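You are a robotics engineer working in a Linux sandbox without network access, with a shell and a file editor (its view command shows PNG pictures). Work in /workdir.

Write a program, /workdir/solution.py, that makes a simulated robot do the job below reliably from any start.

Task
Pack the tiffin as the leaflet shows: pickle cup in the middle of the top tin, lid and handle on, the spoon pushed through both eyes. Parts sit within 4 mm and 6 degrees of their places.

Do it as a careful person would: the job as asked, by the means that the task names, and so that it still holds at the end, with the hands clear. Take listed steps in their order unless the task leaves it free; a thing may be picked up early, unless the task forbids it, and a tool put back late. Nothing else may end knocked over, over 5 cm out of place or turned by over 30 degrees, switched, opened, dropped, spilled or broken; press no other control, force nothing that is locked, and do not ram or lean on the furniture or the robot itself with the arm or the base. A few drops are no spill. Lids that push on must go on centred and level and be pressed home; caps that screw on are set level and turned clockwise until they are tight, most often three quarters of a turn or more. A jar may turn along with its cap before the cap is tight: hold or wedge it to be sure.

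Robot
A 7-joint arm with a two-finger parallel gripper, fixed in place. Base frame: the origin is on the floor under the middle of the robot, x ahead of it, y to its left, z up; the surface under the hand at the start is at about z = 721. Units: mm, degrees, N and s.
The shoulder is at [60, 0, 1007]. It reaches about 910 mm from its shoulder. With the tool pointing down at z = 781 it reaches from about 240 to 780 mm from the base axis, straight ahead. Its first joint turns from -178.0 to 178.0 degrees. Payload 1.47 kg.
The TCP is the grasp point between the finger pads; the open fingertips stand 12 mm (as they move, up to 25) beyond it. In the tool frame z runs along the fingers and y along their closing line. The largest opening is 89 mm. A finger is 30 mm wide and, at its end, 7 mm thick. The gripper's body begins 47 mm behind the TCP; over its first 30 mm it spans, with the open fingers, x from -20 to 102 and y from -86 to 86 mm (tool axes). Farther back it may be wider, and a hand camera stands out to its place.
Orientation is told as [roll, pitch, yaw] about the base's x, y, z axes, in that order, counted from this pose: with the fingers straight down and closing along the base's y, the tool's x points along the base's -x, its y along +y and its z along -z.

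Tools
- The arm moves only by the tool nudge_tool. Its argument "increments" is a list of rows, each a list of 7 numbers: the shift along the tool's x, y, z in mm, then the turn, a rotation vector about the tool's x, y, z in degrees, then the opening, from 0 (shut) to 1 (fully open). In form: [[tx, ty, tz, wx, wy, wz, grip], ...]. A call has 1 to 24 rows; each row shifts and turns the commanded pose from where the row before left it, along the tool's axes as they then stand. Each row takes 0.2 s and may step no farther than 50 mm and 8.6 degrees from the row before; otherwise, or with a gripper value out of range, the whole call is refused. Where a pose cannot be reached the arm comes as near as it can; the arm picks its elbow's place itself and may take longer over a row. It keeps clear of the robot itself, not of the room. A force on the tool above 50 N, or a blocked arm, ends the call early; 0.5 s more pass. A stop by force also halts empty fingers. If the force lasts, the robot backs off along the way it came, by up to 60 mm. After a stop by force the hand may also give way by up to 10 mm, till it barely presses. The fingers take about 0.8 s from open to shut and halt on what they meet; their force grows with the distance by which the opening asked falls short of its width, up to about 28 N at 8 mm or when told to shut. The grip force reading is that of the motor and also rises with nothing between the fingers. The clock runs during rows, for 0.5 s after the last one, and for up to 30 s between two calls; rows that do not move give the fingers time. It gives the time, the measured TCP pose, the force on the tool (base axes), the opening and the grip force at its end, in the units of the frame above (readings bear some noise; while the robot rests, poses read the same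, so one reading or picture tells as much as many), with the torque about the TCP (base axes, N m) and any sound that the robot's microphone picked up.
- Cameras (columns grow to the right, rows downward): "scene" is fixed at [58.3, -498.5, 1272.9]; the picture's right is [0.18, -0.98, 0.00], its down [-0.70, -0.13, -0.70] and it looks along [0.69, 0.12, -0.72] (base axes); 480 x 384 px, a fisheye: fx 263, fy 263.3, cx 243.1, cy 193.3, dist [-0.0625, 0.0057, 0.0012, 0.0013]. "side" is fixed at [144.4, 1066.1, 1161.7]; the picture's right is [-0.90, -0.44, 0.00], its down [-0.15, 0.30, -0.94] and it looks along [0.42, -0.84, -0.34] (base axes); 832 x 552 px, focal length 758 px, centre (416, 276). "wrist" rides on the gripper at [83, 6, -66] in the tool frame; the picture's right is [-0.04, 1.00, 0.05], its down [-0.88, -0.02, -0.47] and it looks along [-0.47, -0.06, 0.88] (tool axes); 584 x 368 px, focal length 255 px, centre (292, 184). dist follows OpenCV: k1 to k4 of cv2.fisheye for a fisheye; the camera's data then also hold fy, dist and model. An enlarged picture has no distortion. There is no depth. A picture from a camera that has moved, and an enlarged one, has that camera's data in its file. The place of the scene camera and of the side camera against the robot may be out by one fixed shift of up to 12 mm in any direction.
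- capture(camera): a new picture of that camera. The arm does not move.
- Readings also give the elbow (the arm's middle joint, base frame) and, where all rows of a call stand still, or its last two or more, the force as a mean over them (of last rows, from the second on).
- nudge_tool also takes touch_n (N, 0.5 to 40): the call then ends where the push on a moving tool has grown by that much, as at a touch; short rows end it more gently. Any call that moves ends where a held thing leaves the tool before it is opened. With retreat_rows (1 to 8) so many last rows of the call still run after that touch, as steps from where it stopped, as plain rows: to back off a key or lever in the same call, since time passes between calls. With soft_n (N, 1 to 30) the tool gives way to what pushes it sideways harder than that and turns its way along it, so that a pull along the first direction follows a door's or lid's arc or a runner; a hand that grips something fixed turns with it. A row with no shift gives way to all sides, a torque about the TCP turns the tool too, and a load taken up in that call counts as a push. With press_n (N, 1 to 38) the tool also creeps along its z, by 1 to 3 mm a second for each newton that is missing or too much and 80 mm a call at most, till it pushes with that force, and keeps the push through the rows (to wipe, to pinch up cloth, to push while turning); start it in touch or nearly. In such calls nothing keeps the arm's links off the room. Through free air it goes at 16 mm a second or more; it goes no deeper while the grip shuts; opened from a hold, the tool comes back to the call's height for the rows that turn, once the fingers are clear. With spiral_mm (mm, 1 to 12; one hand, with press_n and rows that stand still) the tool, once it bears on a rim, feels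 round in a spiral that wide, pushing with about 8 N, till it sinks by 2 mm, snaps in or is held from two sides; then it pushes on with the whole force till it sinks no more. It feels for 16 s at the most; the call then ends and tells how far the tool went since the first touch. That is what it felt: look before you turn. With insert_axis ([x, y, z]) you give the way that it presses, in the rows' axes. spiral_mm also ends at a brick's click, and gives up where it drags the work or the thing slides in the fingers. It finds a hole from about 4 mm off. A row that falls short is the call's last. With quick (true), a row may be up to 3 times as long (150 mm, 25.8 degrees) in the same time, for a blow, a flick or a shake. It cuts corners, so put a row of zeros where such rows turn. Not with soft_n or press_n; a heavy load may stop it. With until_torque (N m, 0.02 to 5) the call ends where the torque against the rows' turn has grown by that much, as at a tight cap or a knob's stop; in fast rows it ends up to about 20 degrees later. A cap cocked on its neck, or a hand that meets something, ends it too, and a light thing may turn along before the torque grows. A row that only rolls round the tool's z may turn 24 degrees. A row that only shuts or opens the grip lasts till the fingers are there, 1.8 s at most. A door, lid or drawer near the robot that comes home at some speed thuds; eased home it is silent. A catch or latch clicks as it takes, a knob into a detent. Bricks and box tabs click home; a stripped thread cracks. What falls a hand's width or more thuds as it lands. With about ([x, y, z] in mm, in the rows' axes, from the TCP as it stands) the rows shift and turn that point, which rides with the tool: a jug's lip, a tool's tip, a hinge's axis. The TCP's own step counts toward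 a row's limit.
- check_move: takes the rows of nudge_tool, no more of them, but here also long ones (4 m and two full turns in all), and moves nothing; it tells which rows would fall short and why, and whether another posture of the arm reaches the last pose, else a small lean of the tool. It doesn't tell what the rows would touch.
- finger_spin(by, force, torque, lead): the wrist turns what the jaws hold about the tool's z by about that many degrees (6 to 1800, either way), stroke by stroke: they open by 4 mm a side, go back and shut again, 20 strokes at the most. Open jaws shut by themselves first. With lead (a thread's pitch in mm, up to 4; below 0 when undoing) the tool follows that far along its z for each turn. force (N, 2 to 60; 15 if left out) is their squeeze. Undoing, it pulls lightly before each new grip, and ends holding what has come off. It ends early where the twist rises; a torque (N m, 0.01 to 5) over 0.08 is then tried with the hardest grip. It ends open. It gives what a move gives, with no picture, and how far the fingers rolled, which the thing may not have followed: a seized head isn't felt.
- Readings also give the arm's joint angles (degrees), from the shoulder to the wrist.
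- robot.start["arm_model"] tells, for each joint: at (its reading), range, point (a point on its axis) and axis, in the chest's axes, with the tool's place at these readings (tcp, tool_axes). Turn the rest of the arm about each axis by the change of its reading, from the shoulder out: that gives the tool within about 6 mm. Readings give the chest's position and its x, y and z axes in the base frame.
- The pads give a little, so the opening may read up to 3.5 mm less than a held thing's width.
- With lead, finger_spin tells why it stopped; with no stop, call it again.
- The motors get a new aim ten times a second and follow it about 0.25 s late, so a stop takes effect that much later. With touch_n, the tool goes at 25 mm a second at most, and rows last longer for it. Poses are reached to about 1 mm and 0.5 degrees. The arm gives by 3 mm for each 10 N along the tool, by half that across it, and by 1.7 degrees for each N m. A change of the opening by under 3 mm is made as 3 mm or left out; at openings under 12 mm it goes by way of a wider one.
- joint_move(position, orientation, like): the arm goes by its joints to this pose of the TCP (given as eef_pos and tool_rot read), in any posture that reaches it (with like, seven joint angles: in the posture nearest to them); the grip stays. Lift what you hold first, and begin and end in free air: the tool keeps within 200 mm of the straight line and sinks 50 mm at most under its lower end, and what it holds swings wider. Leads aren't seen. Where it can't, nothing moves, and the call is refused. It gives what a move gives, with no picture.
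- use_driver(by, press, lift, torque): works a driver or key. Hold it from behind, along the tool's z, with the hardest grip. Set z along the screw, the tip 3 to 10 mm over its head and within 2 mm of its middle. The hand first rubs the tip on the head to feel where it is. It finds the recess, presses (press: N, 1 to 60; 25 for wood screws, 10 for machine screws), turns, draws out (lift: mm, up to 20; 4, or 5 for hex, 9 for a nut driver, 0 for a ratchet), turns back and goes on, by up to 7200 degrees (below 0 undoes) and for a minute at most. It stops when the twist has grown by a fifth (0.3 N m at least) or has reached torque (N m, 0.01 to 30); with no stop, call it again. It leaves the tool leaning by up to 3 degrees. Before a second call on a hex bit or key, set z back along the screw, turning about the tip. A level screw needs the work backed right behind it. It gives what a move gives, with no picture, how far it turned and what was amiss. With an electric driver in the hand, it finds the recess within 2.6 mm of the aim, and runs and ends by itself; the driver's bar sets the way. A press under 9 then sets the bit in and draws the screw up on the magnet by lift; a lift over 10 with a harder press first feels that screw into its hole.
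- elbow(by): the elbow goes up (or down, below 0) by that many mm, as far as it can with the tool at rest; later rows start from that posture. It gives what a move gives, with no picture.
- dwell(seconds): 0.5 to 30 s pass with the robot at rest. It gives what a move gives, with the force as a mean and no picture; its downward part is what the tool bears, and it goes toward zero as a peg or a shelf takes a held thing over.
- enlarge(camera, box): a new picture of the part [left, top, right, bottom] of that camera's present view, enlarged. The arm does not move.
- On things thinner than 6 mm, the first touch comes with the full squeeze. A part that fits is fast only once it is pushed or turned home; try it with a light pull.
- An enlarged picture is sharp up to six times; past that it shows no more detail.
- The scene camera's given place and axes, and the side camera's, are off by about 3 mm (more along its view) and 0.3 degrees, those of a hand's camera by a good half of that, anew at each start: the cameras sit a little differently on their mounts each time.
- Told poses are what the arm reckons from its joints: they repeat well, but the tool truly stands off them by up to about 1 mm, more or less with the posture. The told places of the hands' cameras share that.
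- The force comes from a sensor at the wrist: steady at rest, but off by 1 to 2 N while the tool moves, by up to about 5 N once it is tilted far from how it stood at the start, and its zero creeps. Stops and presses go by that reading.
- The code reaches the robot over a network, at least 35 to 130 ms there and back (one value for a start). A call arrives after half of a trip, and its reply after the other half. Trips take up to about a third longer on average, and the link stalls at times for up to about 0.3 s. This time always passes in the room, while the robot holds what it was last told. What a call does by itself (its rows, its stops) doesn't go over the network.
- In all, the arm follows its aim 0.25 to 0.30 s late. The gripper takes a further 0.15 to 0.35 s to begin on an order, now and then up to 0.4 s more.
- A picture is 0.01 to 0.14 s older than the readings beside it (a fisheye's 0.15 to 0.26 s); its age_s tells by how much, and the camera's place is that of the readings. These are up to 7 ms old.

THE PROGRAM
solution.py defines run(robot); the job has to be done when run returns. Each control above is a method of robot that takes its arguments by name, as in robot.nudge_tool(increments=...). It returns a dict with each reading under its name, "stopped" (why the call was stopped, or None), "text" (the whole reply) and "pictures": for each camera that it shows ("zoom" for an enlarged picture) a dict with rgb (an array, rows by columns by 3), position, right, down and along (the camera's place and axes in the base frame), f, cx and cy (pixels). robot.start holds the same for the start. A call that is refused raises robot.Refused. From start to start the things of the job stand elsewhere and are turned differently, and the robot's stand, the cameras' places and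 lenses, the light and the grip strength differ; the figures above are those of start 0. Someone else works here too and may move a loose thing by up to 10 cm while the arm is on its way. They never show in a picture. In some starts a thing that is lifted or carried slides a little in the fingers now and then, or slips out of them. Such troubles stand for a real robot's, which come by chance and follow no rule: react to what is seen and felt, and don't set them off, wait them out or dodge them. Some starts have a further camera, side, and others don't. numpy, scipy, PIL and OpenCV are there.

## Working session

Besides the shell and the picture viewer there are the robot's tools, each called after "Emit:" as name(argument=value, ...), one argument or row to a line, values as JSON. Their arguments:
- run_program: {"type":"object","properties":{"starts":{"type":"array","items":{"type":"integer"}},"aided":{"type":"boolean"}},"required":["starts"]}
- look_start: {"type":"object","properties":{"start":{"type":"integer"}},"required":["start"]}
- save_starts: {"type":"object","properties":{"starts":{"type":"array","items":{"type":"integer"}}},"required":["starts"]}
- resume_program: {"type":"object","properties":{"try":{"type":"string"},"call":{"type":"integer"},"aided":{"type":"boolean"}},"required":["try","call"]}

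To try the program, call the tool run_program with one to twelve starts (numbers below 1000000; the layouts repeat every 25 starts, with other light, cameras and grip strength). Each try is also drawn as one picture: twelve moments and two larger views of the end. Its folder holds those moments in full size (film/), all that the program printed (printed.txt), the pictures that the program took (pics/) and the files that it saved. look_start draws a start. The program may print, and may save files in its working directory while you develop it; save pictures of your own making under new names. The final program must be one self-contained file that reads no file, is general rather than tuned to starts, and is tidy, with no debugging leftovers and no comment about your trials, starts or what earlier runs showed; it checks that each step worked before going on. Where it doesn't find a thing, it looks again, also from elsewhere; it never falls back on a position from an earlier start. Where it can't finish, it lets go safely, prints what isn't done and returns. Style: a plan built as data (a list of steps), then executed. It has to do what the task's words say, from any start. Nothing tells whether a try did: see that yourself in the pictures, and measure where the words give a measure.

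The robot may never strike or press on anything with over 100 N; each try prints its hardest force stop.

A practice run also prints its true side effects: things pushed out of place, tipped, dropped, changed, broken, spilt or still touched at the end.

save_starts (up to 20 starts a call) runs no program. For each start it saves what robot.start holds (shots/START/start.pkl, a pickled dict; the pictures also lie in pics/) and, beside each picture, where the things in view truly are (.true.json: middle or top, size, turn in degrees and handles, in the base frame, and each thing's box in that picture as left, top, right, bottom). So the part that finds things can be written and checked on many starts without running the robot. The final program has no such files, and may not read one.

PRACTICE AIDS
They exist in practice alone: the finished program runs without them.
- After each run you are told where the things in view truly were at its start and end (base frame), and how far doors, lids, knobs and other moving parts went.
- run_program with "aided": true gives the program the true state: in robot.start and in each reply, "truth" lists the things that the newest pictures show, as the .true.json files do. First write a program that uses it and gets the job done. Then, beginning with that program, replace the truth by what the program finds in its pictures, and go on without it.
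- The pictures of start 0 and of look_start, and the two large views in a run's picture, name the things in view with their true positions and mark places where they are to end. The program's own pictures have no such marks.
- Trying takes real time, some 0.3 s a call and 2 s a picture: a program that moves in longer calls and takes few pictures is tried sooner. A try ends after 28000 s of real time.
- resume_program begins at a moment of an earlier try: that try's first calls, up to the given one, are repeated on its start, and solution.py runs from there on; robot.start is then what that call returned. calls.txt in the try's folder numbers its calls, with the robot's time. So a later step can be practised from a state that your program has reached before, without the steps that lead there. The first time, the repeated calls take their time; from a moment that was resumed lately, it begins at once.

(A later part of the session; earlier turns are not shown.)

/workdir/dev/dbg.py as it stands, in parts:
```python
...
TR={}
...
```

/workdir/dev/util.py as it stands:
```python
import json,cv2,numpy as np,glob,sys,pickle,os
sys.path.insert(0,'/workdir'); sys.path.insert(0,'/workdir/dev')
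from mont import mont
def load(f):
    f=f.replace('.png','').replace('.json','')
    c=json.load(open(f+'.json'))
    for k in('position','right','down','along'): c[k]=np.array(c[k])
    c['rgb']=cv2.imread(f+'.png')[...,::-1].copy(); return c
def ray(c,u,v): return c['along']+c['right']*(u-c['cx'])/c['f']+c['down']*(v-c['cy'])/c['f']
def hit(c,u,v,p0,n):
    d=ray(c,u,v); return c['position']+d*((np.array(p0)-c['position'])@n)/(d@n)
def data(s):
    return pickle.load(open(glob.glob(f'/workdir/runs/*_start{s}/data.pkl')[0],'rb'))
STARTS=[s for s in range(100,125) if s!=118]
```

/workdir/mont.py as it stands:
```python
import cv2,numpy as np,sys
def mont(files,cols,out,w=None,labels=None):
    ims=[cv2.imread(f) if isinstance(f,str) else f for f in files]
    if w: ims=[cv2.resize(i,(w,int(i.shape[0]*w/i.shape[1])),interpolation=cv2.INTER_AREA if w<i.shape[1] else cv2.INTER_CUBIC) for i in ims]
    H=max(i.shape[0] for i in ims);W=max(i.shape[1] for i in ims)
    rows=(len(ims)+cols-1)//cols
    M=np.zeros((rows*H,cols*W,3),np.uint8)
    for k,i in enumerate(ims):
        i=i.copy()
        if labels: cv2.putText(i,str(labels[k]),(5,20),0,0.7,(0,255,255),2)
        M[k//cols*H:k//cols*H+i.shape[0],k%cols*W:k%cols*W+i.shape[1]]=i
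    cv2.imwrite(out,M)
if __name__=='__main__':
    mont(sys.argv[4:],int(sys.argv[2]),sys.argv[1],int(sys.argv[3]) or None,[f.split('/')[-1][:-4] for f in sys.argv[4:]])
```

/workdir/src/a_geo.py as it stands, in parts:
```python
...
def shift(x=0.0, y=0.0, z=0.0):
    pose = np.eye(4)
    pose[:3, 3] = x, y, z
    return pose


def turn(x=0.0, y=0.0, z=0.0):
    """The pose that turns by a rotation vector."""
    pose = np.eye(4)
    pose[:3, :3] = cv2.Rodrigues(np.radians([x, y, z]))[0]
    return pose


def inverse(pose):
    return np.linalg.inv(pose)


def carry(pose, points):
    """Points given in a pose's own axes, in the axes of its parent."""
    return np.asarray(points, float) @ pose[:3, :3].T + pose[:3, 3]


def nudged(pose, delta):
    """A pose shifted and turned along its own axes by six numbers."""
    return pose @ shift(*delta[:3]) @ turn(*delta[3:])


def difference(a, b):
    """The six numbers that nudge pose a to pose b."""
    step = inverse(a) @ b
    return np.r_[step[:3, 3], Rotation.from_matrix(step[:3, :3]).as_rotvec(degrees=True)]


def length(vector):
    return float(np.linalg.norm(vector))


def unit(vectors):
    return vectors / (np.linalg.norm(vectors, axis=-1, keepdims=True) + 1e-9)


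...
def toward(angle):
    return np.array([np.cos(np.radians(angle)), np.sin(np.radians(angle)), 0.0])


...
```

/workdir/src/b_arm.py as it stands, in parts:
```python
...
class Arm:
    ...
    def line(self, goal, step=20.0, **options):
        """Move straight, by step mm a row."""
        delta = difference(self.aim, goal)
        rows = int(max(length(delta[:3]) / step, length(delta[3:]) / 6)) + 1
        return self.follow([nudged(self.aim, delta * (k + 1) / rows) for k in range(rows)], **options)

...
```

View /workdir/v/a.png

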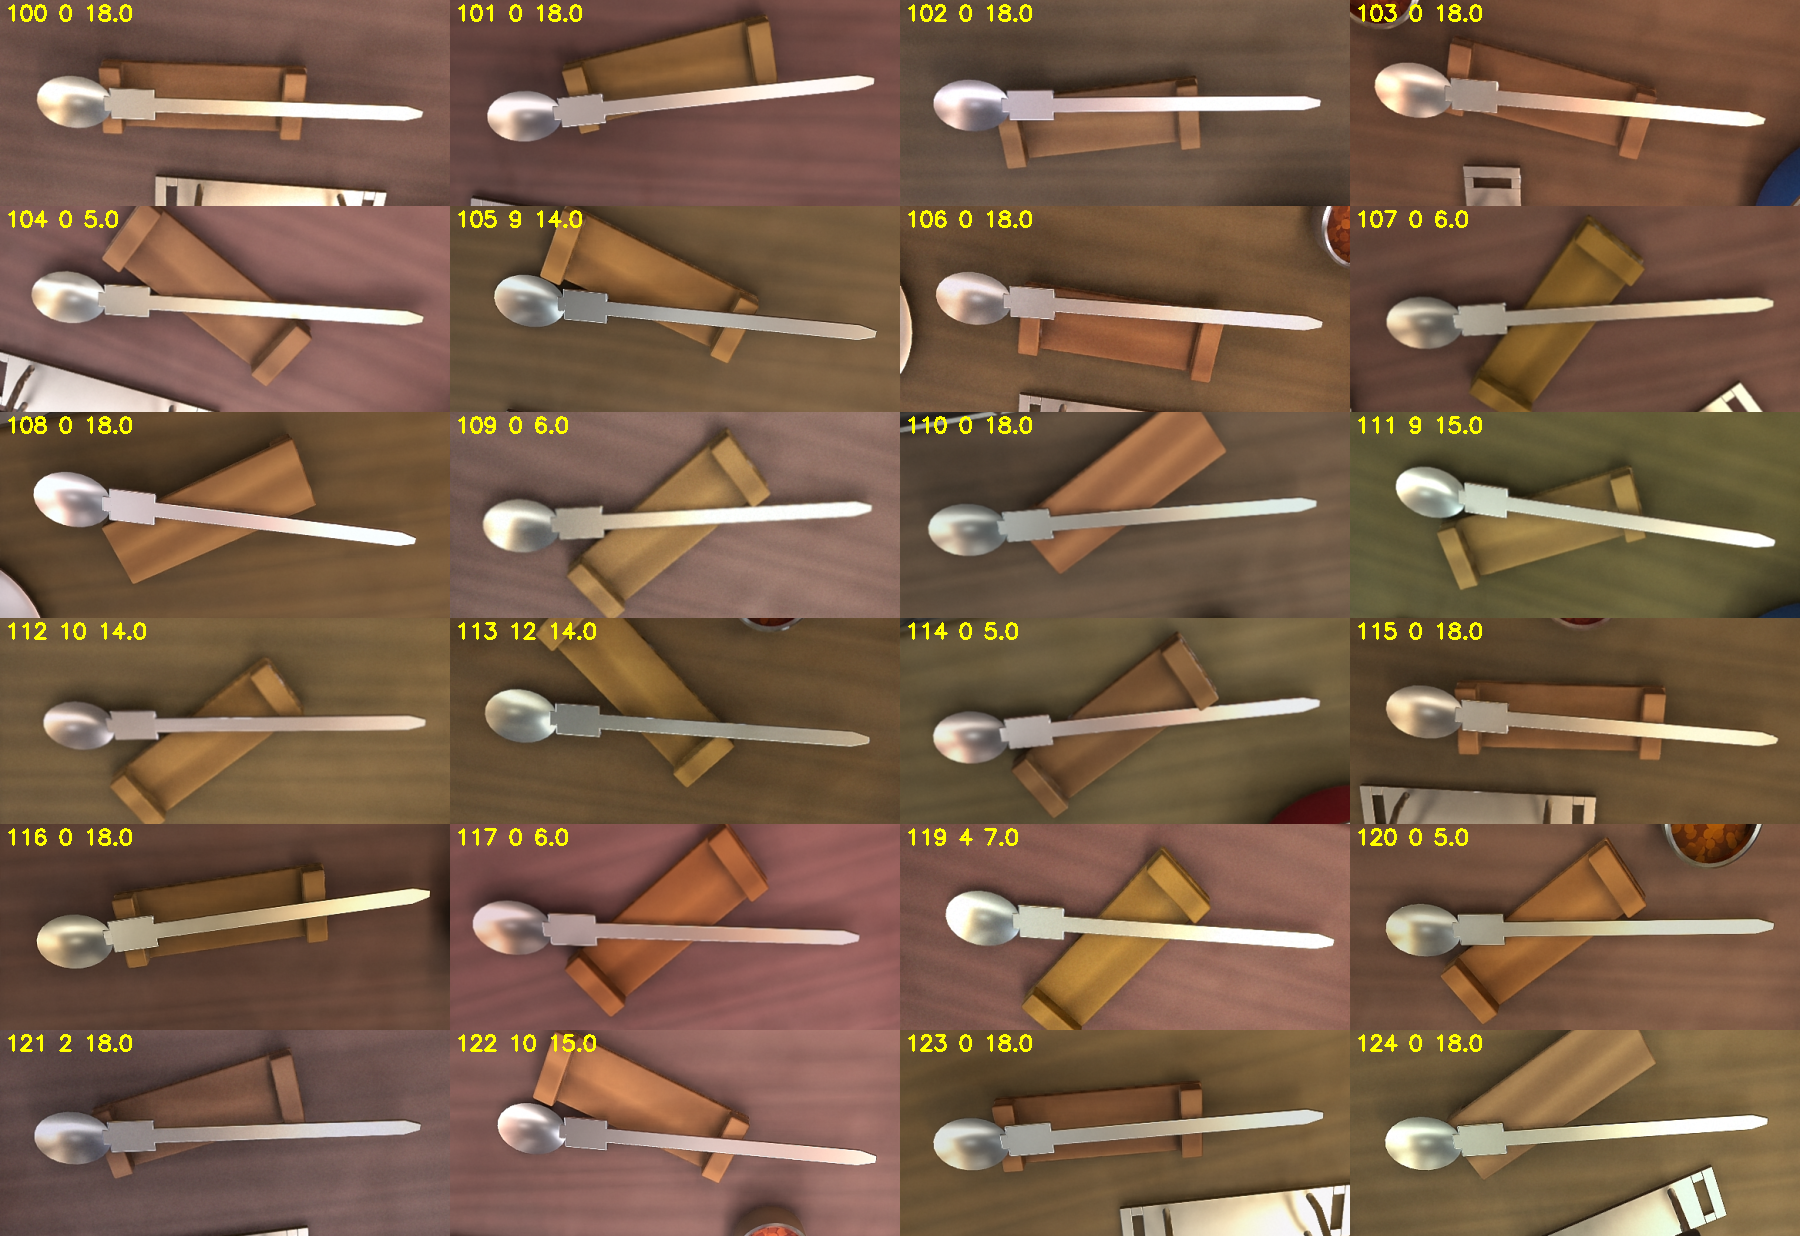

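```bash
cd /workdir/dev; cat >> util.py <<'E'
def prj(c,P):
    d=P-c['position']; z=d@c['along']
    return np.stack([c['cx']+c['f']*(d@c['right'])/z,c['cy']+c['f']*(d@c['down'])/z],-1)
def rect(c,o,ex,ey,xr,yr,s=10,grid=5):
    xs=np.arange(xr[0],xr[1],1/s); ys=np.arange(yr[1],yr[0],-1/s)
    P=np.array(o,float)+xs[None,:,None]*np.array(ex)+ys[:,None,None]*np.array(ey)
    uv=(prj(c,P)-.5).astype(np.float32)
    im=cv2.remap(c['rgb'][...,::-1].copy(),uv[...,0],uv[...,1],cv2.INTER_CUBIC)
    if grid:
        for x in range(int(xr[0]),int(xr[1])):
            u=int(round((x-xr[0])*s)); cv2.line(im,(u,0),(u,4+6*(x%grid==0)),(0,255,255),1)
            if x%(grid*2 if s<12 else grid)==0: cv2.putText(im,str(x),(u-10,24),0,.4,(0,255,255),1)
        for y in range(int(yr[0]),int(yr[1])):
            v=int(round((yr[1]-y)*s)); cv2.line(im,(0,v),(4+6*(y%grid==0),v),(0,255,255),1)
            if y%grid==0: cv2.putText(im,str(y),(12,v+4),0,.4,(0,255,255),1)
        for x in range(int(xr[0]),int(xr[1])):
            for y in range(int(yr[0]),int(yr[1])):
                if x%grid==0 and y%grid==0: cv2.circle(im,(int(round((x-xr[0])*s)),int(round((yr[1]-y)*s))),1,(255,255,0),-1)
    return im
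def tri(obs):
    A=np.zeros((3,3));b=np.zeros(3)
    for c,u,v in obs:
        d=ray(c,u,v);d/=np.linalg.norm(d);M=np.eye(3)-np.outer(d,d);A+=M;b+=M@c['position']
    return np.linalg.solve(A,b)
E
python3 -c "
from util import *
L=lambda n:load(f'../runs/007_start0/pics/{n:03d}_zoom'); S=lambda n:load(f'../runs/003_start0/pics/{n:03d}_zoom')
def ax(a): a=np.radians(a); return [np.cos(a),np.sin(a),0],[-np.sin(a),np.cos(a),0]
ims=[rect(L(36),[369,407,740.5],*ax(88),(-95,-15),(-16,16)),rect(L(37),[369,407,740.5],*ax(88),(15,95),(-16,16)),
rect(L(35),[431,429,724],*ax(86),(-68,12),(-18,18)),rect(L(35),[431,429,724],*ax(86),(-12,68),(-18,18)),
rect(S(5),[535,332+55,721],[-1,0,0],[0,0,1],(-20,20),(150,185),20),
rect(S(6),[535,332+55,721],[-1,0,0],[0,0,1],(-20,20),(-15,20),20),
]
mont(ims[:4],2,'../v/a1.png');mont(ims[4:],2,'../v/a2.png')
cv2.imwrite('../v/a.png',np.vstack([cv2.imread('../v/a1.png'),cv2.imread('../v/a2.png')]))
mont([S(7)['rgb'][...,::-1],S(8)['rgb'][...,::-1]],2,'../v/b.png')
"
```

```text
(no output)
```

View /workdir/v/a.png

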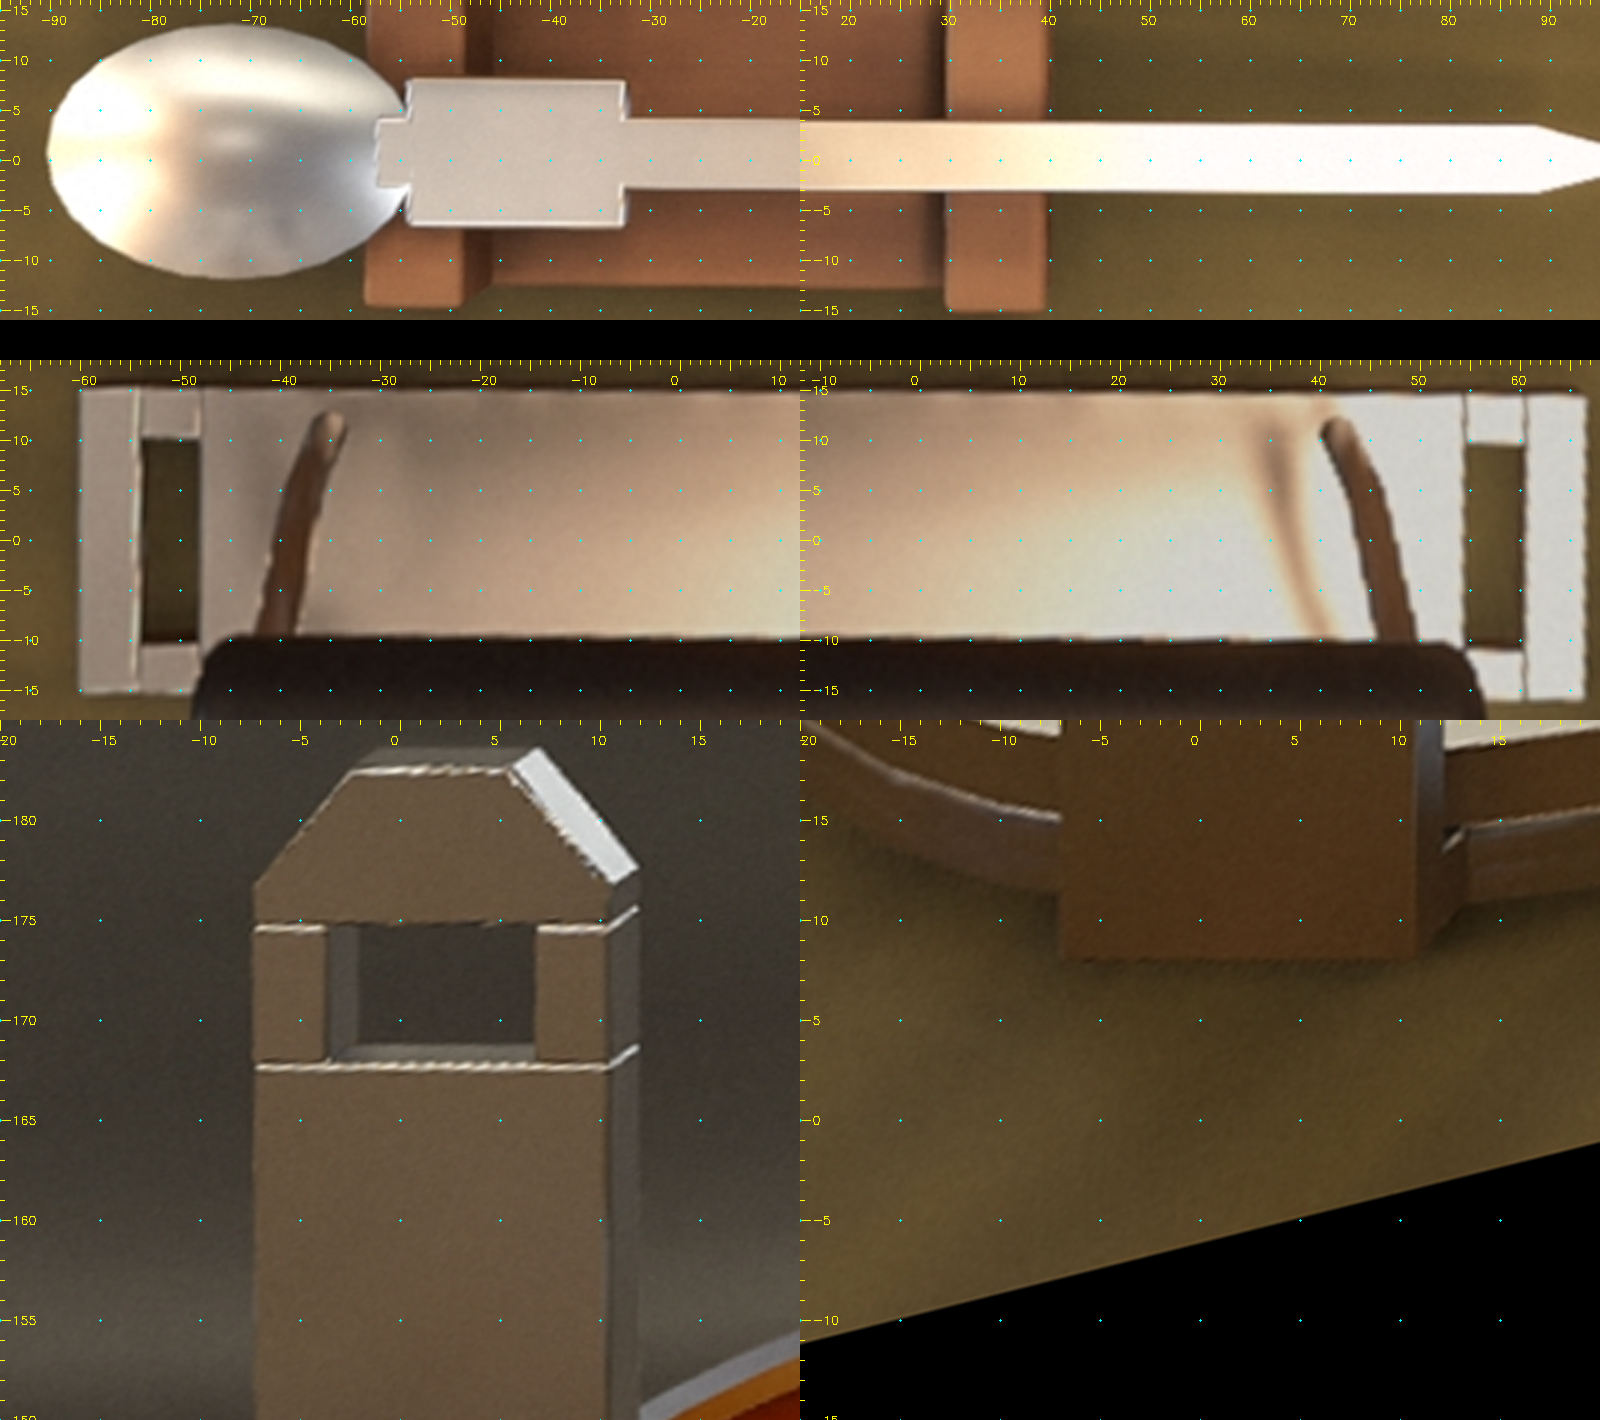

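View /workdir/v/b.png

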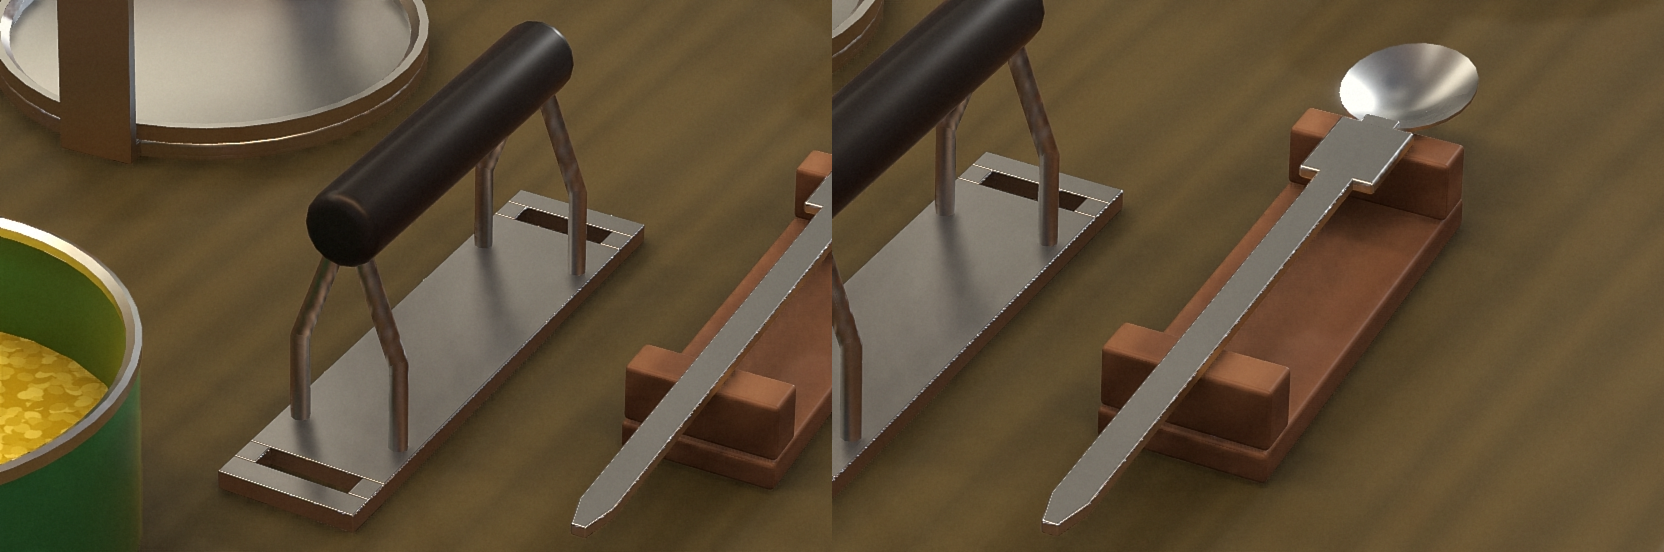

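```bash
cd /workdir; cat > src/c_shapes.py <<'E'
# ---------------------------------------------------------------- shapes
# A solid is a convex body, as rows of planes (normal, offset). Edges are rows of (point, tangent,
# sign); with sign 1 the side to the tangent's left, seen from above, is bright steel, and with
# sign 0 either side may be the brighter one.


def box(xs, ys, zs):
    low, high = np.array([sorted(xs), sorted(ys), sorted(zs)]).T
    return np.c_[np.vstack([np.eye(3), -np.eye(3)]), np.r_[high, -low]]


def drum(radius, bottom, top):
    sides = [[*toward(angle), radius] for angle in range(0, 360, 20)]
    return np.array(sides + [[0, 0, 1, top], [0, 0, -1, -bottom]])


def path(corners, sign=0, gap=2.0):
    edges = []
    for a, b in zip(np.array(corners[:-1], float), np.array(corners[1:], float)):
        count = max(1, round(length(b - a) / gap))
        edges += [[*(a + (b - a) * (k + 0.5) / count), *unit(b - a), sign] for k in range(count)]
    return np.array(edges)


def outline(corners, z, sign=0, gap=2.0):
    return path([(x, y, z) for x, y in corners + corners[:1]], sign, gap)


def oblong(xs, ys, z, sign=0, gap=2.0):
    (x0, x1), (y0, y1) = sorted(xs), sorted(ys)
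    return outline([(x0, y0), (x1, y0), (x1, y1), (x0, y1)], z, sign, gap)


def oval(x, along, across, z, sign, angles):
    c, s = np.cos(np.radians(angles)), np.sin(np.radians(angles))
    tangents = unit(np.c_[-along * s, across * c, 0 * c])
    return np.c_[x + along * c, across * s, z + 0 * c, tangents, sign + 0 * c]


def ring(radius, z, sign):
    return oval(0, radius, radius, z, sign, np.arange(0, 360, 4 if radius > 30 else 8))


@dataclass(eq=False)
class Shape:
    edges: np.ndarray
    solids: list
    levels: tuple           # heights over the table at which its flat outline is looked for
    flat: np.ndarray        # the edges of that outline
    period: float = 0.0     # the turn after which it looks the same; 0 if it is round


TIN_RADIUS, TIN_WALL, TIN_HEIGHT = 50.0, 3.0, 48.0
POST_X, POST_TOP, EYE_Z = 53.5, 176.0, 164.5     # the frame's two posts stand on its x axis
BAR_Z, BLADE = 50.0, 126.5


def tin_shape():
    rim = np.vstack([ring(TIN_RADIUS, 47, 1), ring(TIN_RADIUS - TIN_WALL, 47, -1)])
    return Shape(rim, [drum(TIN_RADIUS - 0.8, 0, 46.5)], (47,), rim)


def cup_shape():
    rim = np.vstack([ring(20, 25.3, 1), ring(17.7, 25.3, -1)])
    return Shape(rim, [drum(19.7, 0, 25)], (25.3,), rim)


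def lid_shape():
    edge = ring(50, 6.5, 1)
    return Shape(np.vstack([edge, ring(14, 25, -1)]), [drum(49, 0, 6), drum(13.5, 6, 24.5)], (6.5,), edge)


def frame_shape():
    foot = ring(51, 8, 1)
    edges, solids = [foot], [drum(50, 0, 7.5)]
    for side in (-1, 1):
        faces = side * (POST_X - 1.5), side * (POST_X + 1.5)
        for x in faces:
            edges += [path([(x, y, 10), (x, y, 150)], gap=5) for y in (-9, 9)]
            edges.append(path([(x, -9, 150), (x, -9, 170), (x, -4, POST_TOP), (x, 4, POST_TOP),
                               (x, 9, 170), (x, 9, 150)], gap=1.2))
            edges.append(path([(x, -5.3, 161), (x, -5.3, 168), (x, 5.3, 168), (x, 5.3, 161),
                               (x, -5.3, 161)], gap=1.5))
        edges += [path([(x, y, POST_TOP) for x in faces], gap=1) for y in (-4, 4)]
        taper = [[0, y * 0.768, 0.64, 115.7] for y in (-1, 1)]
        solids += [box(faces, (-9, 9), (0, 161)), np.vstack([box(faces, (-9, 9), (168, POST_TOP)), taper]),
                   box(faces, (-9, -5.3), (160, 169)), box(faces, (5.3, 9), (160, 169))]
    return Shape(np.vstack(edges), solids, (8,), foot, 180)


def handle_shape():
    slots = [oblong((side * 50.5, side * 56.5), (-10.3, 10.3), 4, -1, 1.3) for side in (-1, 1)]
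    plate = np.vstack([oblong((-62.5, 62.5), (-15, 15), 4, 1)] + slots)
    bar = drum(8, -45, 45)[:, [2, 1, 0, 3]]
    bar[:, 3] += BAR_Z * bar[:, 2]
    return Shape(plate, [box((-62.5, 62.5), (-15, 15), (0, 3.9)), bar], (4,), plate, 180)


def spoon_shape():
    """Origin: on the top face, where the blade leaves the shoulder; x runs to the tip."""
    half = [(-22, 7.2), (0, 7.2), (0, 3.4), (BLADE - 7, 3.4), (BLADE, 1.4)]
    stem = path([(x, -y, 0) for x, y in half] + [(x, y, 0) for x, y in half[::-1]], 1)
    edges = np.vstack([stem, oval(-39.5, 18, 12.5, 0, 1, np.arange(30, 331, 6))])
    solids = [box((0, BLADE), (-3.4, 3.4), (-2.4, -0.1)), box((-57.5, 0), (-12.5, 12.5), (-5, -0.1))]
    return Shape(edges, solids, (7, 20), edges, 360)


def rest_shape(flipped=False):
    slabs = [((-50, 50), (0, 5)), ((-49, -39), (5, 18)), ((39, 49), (5, 18))]
    if flipped:
        slabs = [((-50, 50), (13, 18))]
    edges = np.vstack([oblong(xs, (-16, 16), zs[1]) for xs, zs in slabs])
    solids = [box(xs, (-16, 16), zs) for xs, zs in slabs]
    return Shape(edges, solids, (5, 18), oblong((-50, 50), (-16, 16), 0), 180)


TINS = ("green tin", "red tin", "blue tin")
SHAPES = {**dict.fromkeys(TINS, tin_shape()), "lid": lid_shape(), "frame": frame_shape(), "cup": cup_shape(),
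          "handle": handle_shape(), "spoon": spoon_shape(), "rest": rest_shape()}


def fingertip(opening):
    """How far the fingertips stand beyond the TCP: the fingers swing on links as they open."""
    return float(np.interp(opening, [0, 15, 30, 45, 60, 75, 89], [23.6, 24.8, 24.8, 23.6, 21.2, 17.2, 12]))


def finger_solids(opening):
    tip, pad, solids = fingertip(opening), opening / 2, []
    for side in (-1, 1):
        solids += [box((-15, 15), (side * pad, side * (pad + 7)), (tip - 45, tip)),
                   box((-11, 11), (side * pad, side * (pad + 14)), (tip - 45, tip - 6)),
                   box((-16, 16), (side * pad / 2, side * (pad + 24)), (-47, tip - 42)),
                   box((-8, 8), (side * pad, side * (pad * 0.7 + 56)), (-75, tip - 56))]
    return solids


BODY_SOLIDS = [box((-30, 34), (-62, 62), (-90, -46)), box((-38, 38), (-60, 60), (-250, -90)),
               box((-56, -30), (-20, 20), (-128, -86)),     # the box on the back
               box((30, 90), (-16, 16), (-138, -88)),       # the camera's bracket
               box((68, 120), (-26, 26), (-112, -66))]      # the camera


def placed(solids, pose):
    normals = [solid[:, :3] @ pose[:3, :3].T for solid in solids]
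    return [np.c_[n, solid[:, 3] + n @ pose[:3, 3]] for n, solid in zip(normals, solids)]


def gaps(points, solids):
    """For each point, a lower bound of its distance from the solids; below 0 inside."""
    return np.min([(solid[:, :3] @ points.T - solid[:, 3:]).max(0) for solid in solids], 0)


def hidden(points, eye, solids):
    """Which points have a solid between them and the eye."""
    covered = np.zeros(len(points), bool)
    for solid in solids:
        room = solid[:, 3] - 0.05 - points @ solid[:, :3].T
        rate = (eye - points) @ solid[:, :3].T + 1e-9
        enter = np.where(rate < 0, room / rate, 0).max(1)
        leave = np.where(rate > 0, room / rate, 1).min(1)
        covered |= enter < leave
    return covered


E
cat > src/d_vision.py <<'E'
# ---------------------------------------------------------------- vision


class View:
    """One picture of the wrist camera, with the hand as it stood."""

    def __init__(self, picture, hand, opening, correction):
        self.rgb = picture["rgb"]
        self.told = shift(*picture["position"])
        self.told[:3, :3] = np.c_[picture["right"], picture["down"], picture["along"]]
        self.pose = self.told @ correction
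        self.focal = picture["f"]
        self.centre = np.array([picture["cx"], picture["cy"]]) - 0.5
        self.size = np.array(self.rgb.shape[1::-1])
        self.hand = hand
        self.fingers = placed([solid + [0, 0, 0, 2.5] for solid in finger_solids(opening)] + BODY_SOLIDS[:1], hand)
        self.tones = np.log(cv2.GaussianBlur(self.rgb.astype(np.float32), (0, 0), 0.9) + 40)

    def pixels(self, local):
        return local[..., :2] / np.maximum(local[..., 2:], 1.0) * self.focal + self.centre

    def project(self, points):
        return self.pixels(carry(inverse(self.pose), points))

    def shows(self, points, solids=()):
        pixels = self.project(points)
        seen = ((pixels > 3) & (pixels < self.size - 4)).all(1)
        seen[seen] = ~hidden(points[seen], self.pose[:3, 3], self.fingers + list(solids))
        return seen


def sample(image, pixels):
    return cv2.remap(image, pixels.astype(np.float32), None, cv2.INTER_LINEAR, borderMode=cv2.BORDER_REPLICATE)


class Probe:
    """The steps in colour that one view shows across a shape's edges, up to reach mm from them."""

    def __init__(self, shape, local, view, reach, solids):
        pose = view.pose @ local
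        edges = shape.edges[view.shows(carry(pose, shape.edges[:, :3]), placed(shape.solids, pose) + solids)]
        self.view, self.points = view, edges[:, :3]
        if not len(edges):
            return
        self.pixels = view.pixels(carry(local, self.points))
        along = unit(view.pixels(carry(local, self.points + 0.1 * edges[:, 3:6])) - self.pixels)
        self.normals = np.c_[along[:, 1], -along[:, 0]]
        self.scale = view.focal / np.median(carry(local, self.points)[:, 2])
        half = int(reach * self.scale) + 4
        offsets = np.arange(-half, half + 1.0)
        grid = self.pixels[:, None] + offsets[:, None] * self.normals[:, None]

        def slope(direction):
            return sum(sample(view.tones, grid + (k * along + direction)[:, None])
                       - sample(view.tones, grid + (k * along - direction)[:, None]) for k in (-1.5, 0, 1.5)) / 3

        across = slope(self.normals)
        strength = np.linalg.norm(across, axis=2)
        darkest = sample(view.tones, grid).argmin(2)[..., None]
        fitting = np.take_along_axis(across, darkest, 2)[..., 0] * edges[:, 6:] >= 0
        fitting &= strength > 2 * np.linalg.norm(slope(along), axis=2)
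        before, here, after = strength[:, :-2], strength[:, 1:-1], strength[:, 2:]
        peak = (here > before) & (here >= after) & fitting[:, 1:-1] & (here > 0.025)
        self.offsets = offsets[1:-1] + peak * 0.5 * (before - after) / np.minimum(before + after - 2 * here, -1e-6)
        self.weights = peak * here ** 2 / (here ** 2 + 0.12 ** 2)

    def moved(self, local):
        """How far each edge point moves across its edge, in pixels, if the shape is at local."""
        return ((self.view.pixels(carry(local, self.points)) - self.pixels) * self.normals).sum(1)

    def hits(self):
        near = np.abs(self.offsets) < max(1.0, 0.4 * self.scale)
        return np.minimum(1.0, 4 * (self.weights * near).max(1))


def align(pairs, place, spread, reach, solids=()):
    """Fit edge models to pictures.

    pairs holds (shape, view); place(x, k) is pair k's shape in its camera's axes for the unknowns
    x, which are expected within spread of zero. Gives x and, for each pair, how well each edge
    point that should be seen is matched (0 to 1).
    """
    spread = np.array(spread, float)
    free = np.flatnonzero(spread)
    x = np.zeros(len(spread))

    def probes(within):
        found = {k: Probe(shape, place(x, k), view, within, list(solids)) for k, (shape, view) in enumerate(pairs)}
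        return {k: probe for k, probe in found.items() if len(probe.points)}

    for within in (reach, max(reach / 3, 1.0), 0.8):
        found = probes(within)
        slopes = {k: np.stack([probe.moved(place(x + 0.01 * np.eye(len(x))[i], k)) / 0.01 for i in free], 1)
                  for k, probe in found.items()}
        step = np.zeros(len(free))
        for width in np.geomspace(within / 1.5, within / 5, 8):
            normal, right = np.diag(spread[free] ** -2.0), -x[free] / spread[free] ** 2
            for k, probe in found.items():
                blur = max(width * probe.scale, 0.7)
                pull = probe.weights * np.exp(-0.5 * ((probe.offsets - (slopes[k] @ step)[:, None]) / blur) ** 2)
                total = pull.sum(1) + 1e-9
                weighted = slopes[k].T * (total / (total + 0.2) / (0.7 + 0.15 * probe.scale) ** 2)
                normal += weighted @ slopes[k]
                right += weighted @ ((pull * probe.offsets).sum(1) / total)
            step = np.linalg.solve(normal, right)
        x[free] += step
    found = probes(0.8)
    return x, [found[k].hits() if k in found else np.zeros(0) for k in range(len(pairs))]


def fit(shape, pose, views, spread, reach, solids=()):
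    """The pose near the given one that suits the views best, and the share of its edges that are seen."""
    eyes = [inverse(view.pose) for view in views]
    x, hits = align([(shape, view) for view in views], lambda x, k: eyes[k] @ nudged(pose, x), spread, reach, solids)
    hits = np.concatenate([np.zeros(0)] + hits)
    return nudged(pose, x), float(hits.sum() / max(len(hits), 40))


def edge_field(views, xs, ys, z, signed):
    """Directions of the edges that the views show on a level grid, as a mean of vectors up to 1 long."""
    grid = np.dstack([*np.meshgrid(xs, ys), np.full((len(ys), len(xs)), z)])
    total, count = np.zeros((2, len(ys), len(xs)), np.float32), np.full(grid.shape[:2], 0.2, np.float32)
    for view in views:
        coarse = grid[2::4, 2::4]
        seen = view.shows(coarse.reshape(-1, 3)).reshape(coarse.shape[:2]).astype(np.uint8)
        if not seen.any():
            continue
        seen = cv2.resize(cv2.erode(seen, None), (len(xs), len(ys)))
        coarseness = (xs[1] - xs[0]) * view.focal / (view.pose[2, 3] - z)
        tones = sample(cv2.GaussianBlur(view.tones, (0, 0), 0.5 * coarseness), view.project(grid))
        tones = tones.min(2) if signed else tones
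        dx, dy = (cv2.Sobel(tones, cv2.CV_32F, *order, scale=0.25) for order in ((1, 0), (0, 1)))
        if signed:
            total += seen * np.array([dx, dy]) / np.sqrt(dx ** 2 + dy ** 2 + 0.2 ** 2)
        else:
            doubled = np.array([dx ** 2 - dy ** 2, 2 * dx * dy]).sum(3)
            total += seen * doubled / ((dx ** 2 + dy ** 2).sum(2) + 0.12 ** 2)
        count += seen
    return total / count


def candidates(shape, views, table, middle, span, count):
    """The level poses within span of middle at which a shape's flat outline matches best."""
    cell = 1.5
    xs, ys = (np.arange(m - span, m + span, cell) for m in middle[:2])
    signed = shape.flat[:, 6].any()
    centre = shape.flat[:, :3].mean(0)
    half = int(np.linalg.norm(shape.flat[:, :3] - centre, axis=1).max() / cell) + 4
    is_round = np.ptp(np.linalg.norm(shape.flat[:, :2], axis=1)) < 5
    found = []
    for level in shape.levels:
        directions = edge_field(views, xs, ys, table + level, signed)
        for angle in [0] if is_round else np.arange(0, shape.period, 3):
            cells = np.rint(carry(turn(z=angle), shape.flat[:, :3] - centre) / cell).astype(int) + half
            tx, ty, _ = carry(turn(z=angle), shape.flat[:, 3:6]).T
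            score = 0
            for layer, values in zip(directions, np.array([-ty, tx]) * shape.flat[:, 6] if signed
                                     else (ty ** 2 - tx ** 2, -2 * tx * ty)):
                kernel = np.zeros((2 * half + 1,) * 2, np.float32)
                np.add.at(kernel, (cells[:, 1], cells[:, 0]), values / len(values))
                score = score + cv2.filter2D(layer, -1, cv2.GaussianBlur(kernel, (0, 0), 0.6),
                                             borderType=cv2.BORDER_CONSTANT)
            for _ in range(count if is_round else 2):
                _, best, _, (i, j) = cv2.minMaxLoc(score)
                found.append((best, shift(xs[i], ys[j], table + level) @ turn(z=angle) @ shift(*-centre)))
                cv2.circle(score, (i, j), 8, -1, -1)
    kept = []
    for score, pose in sorted(found, key=lambda item: -item[0]):
        if len(kept) < count and all(length(difference(other, pose)[[0, 1, 5]]) > 12 for _, other in kept):
            kept.append((score, pose))
    return kept


E
cat > dev/lib.py <<'E'
import glob as _g
for _f in sorted(_g.glob('/workdir/src/*.py')): exec(compile(open(_f).read(),_f,'exec'))
from util import *
import time
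np.set_printoptions(precision=2,suppress=True,linewidth=200)
NAME={'green tin':'green tiffin tin','red tin':'red tiffin tin','blue tin':'blue tiffin tin','lid':'tiffin lid','frame':'tiffin frame','cup':'pickle cup','handle':'tiffin handle','spoon':'locking spoon','rest':'spoon rest'}
def true_pose(TR,n):
    t=TR[NAME[n]]
    if n=='spoon': return shift(*t['centre'])@turn(z=t['yaw']+180)@turn(y=-t['tilt'])@shift(-34.5,0,2.6)
    return shift(*t['centre'][:2],t['foot_top_z'][0])@turn(z=t['yaw'])
def draw(view,items,solids=(),k=1):
    im=cv2.resize(view.rgb[...,::-1].copy(),None,fx=k,fy=k,interpolation=cv2.INTER_CUBIC)
    for shape,pose in items:
        pr=Probe(shape,inverse(view.pose)@pose,view,0.8,list(solids))
        if not len(pr.points): continue
        for p,h in zip(pr.pixels,pr.hits()):
            cv2.circle(im,tuple(int(v) for v in np.rint(((p+.5)*k-.5)*16)),16,(0,255,0) if h>.5 else (255,0,255),-1,cv2.LINE_AA,4)
    return im
E
cat > dev/t1.py <<'E'
from lib import *
for s in STARTS[int(sys.argv[1])::2]:
    d=data(s); TR=d['TR']; table=TR['tiffin lid']['foot_top_z'][0]
    V=[View(p,e['pose'],e['opening'],np.eye(4)) for e in d['D'][:5] for p in e['tiles'][1:]]
    mid=np.mean([true_pose(TR,n)[:3,3] for n in TINS],0); out=[]; t0=time.time()
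    for n in ['green tin','lid','frame','cup','handle','spoon']:
        C=candidates(SHAPES[n],V,table,mid,450,6)
        names=TINS if n in TINS else [n]
        ok=[any(length((p-true_pose(TR,m))[:2,3])<7 for m in names) for _,p in C]
        out.append(n[:3]+' '+' '.join(f"{'*' if o else ''}{100*c[0]:.0f}" for o,c in list(zip(ok,C))[:4]))
    print(s,' | '.join(out),round(time.time()-t0),flush=True)
E
cd dev; export OMP_NUM_THREADS=1 OPENBLAS_NUM_THREADS=1; python3 t1.py 0 & python3 t1.py 1; wait
```

```text
101 gre *33 *31 *27 6 | lid *60 47 21 17 | fra 58 *54 23 14 | cup *24 8 8 7 | han *42 27 23 21 | spo *54 42 35 35 12
100 gre *50 *50 *49 7 | lid *69 46 17 16 | fra 69 *64 17 16 | cup *35 10 9 9 | han *52 30 22 19 | spo *70 53 44 42 12
103 gre *55 *54 *53 8 | lid *70 46 20 19 | fra 77 *61 19 18 | cup *40 11 11 10 | han *55 32 26 25 | spo *78 60 52 48 12
102 gre *69 *67 *66 8 | lid *77 49 22 20 | fra 77 *73 17 17 | cup *40 12 10 10 | han *66 44 26 24 | spo *77 59 50 50 11
105 gre *33 *26 *23 7 | lid *48 44 23 17 | fra 56 *46 19 17 | cup *32 10 10 9 | han *36 25 25 23 | spo *50 42 37 36 12
104 gre *39 *28 *28 7 | lid *55 46 17 16 | fra 53 *49 16 16 | cup *16 12 10 9 | han *38 28 25 23 | spo *66 52 42 42 12
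107 gre *53 *49 *46 9 | lid *63 41 19 17 | fra 69 *57 21 17 | cup *37 11 10 9 | han *52 31 21 21 | spo *70 54 48 45 12
106 gre *59 *53 *51 8 | lid *78 46 24 20 | fra 78 *64 22 17 | cup *42 11 10 10 | han *58 37 21 21 | spo *72 57 48 47 12
108 gre *51 *51 *50 8 | lid *74 53 20 18 | fra 79 *70 20 19 | cup *35 9 9 9 | han *49 31 21 21 | spo *77 58 50 49 12
109 gre *35 *35 *32 7 | lid *51 34 21 18 | fra 50 *43 19 16 | cup *17 10 9 8 | han *38 *32 23 22 | spo *66 49 43 42 12
110 gre *52 *51 *48 7 | lid *64 50 26 18 | fra 73 *67 17 17 | cup *40 10 9 9 | han *55 34 22 *21 | spo *63 51 43 43 12
111 gre *47 *47 *37 7 | lid *74 49 20 18 | fra 75 *63 21 18 | cup *29 9 8 8 | han *56 38 23 21 | spo *51 46 42 40 12
112 gre *51 *49 *49 7 | lid *67 52 20 19 | fra 70 *62 22 19 | cup *38 14 10 9 | han *54 35 24 *24 | spo *57 48 45 44 12
113 gre *38 *35 *31 7 | lid *61 43 19 19 | fra 66 *51 19 18 | cup *26 10 10 9 | han *51 35 26 22 | spo *54 44 40 39 12
115 gre *24 *21 *18 7 | lid *44 34 18 17 | fra 46 *36 20 18 | cup 14 11 9 8 | han 21 *20 19 18 | spo *36 29 *29 27 11
114 gre *57 *54 *48 7 | lid *70 52 18 18 | fra *72 68 18 18 | cup *34 9 9 9 | han *63 39 30 24 | spo *75 59 50 50 12
116 gre *25 *23 *19 7 | lid *55 33 17 16 | fra 51 *35 18 17 | cup *17 11 11 10 | han *18 18 17 17 | spo *57 50 41 40 12
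117 gre *26 *20 *15 8 | lid 39 *31 18 17 | fra *39 31 18 18 | cup *22 10 9 9 | han *20 16 15 15 | spo *49 38 33 31 12
119 gre 18 *15 *14 *14 | lid 40 29 19 18 | fra 46 *25 21 18 | cup 10 *9 9 8 | han 21 19 19 19 | spo 32 29 29 28 12
120 gre *61 *60 *53 7 | lid *80 49 20 18 | fra 76 *68 18 16 | cup *42 11 10 10 | han *61 38 28 24 | spo *74 57 48 48 12
121 gre *50 *49 *46 7 | lid *65 41 17 16 | fra 59 *58 17 17 | cup *32 10 10 9 | han *38 23 21 19 | spo *65 48 42 41 12
122 gre *30 *18 *17 7 | lid *42 38 20 19 | fra 42 *32 19 19 | cup *12 10 10 8 | han *28 25 23 20 | spo *46 39 38 37 12
123 gre *47 *46 *41 6 | lid *72 46 23 19 | fra 73 *60 19 19 | cup *31 9 9 9 | han *54 34 27 23 | spo *73 55 46 45 12
124 gre *67 *63 *54 6 | lid *82 42 17 17 | fra 71 *69 18 17 | cup *46 10 10 10 | han *59 36 23 22 | spo *77 58 54 50 12
```

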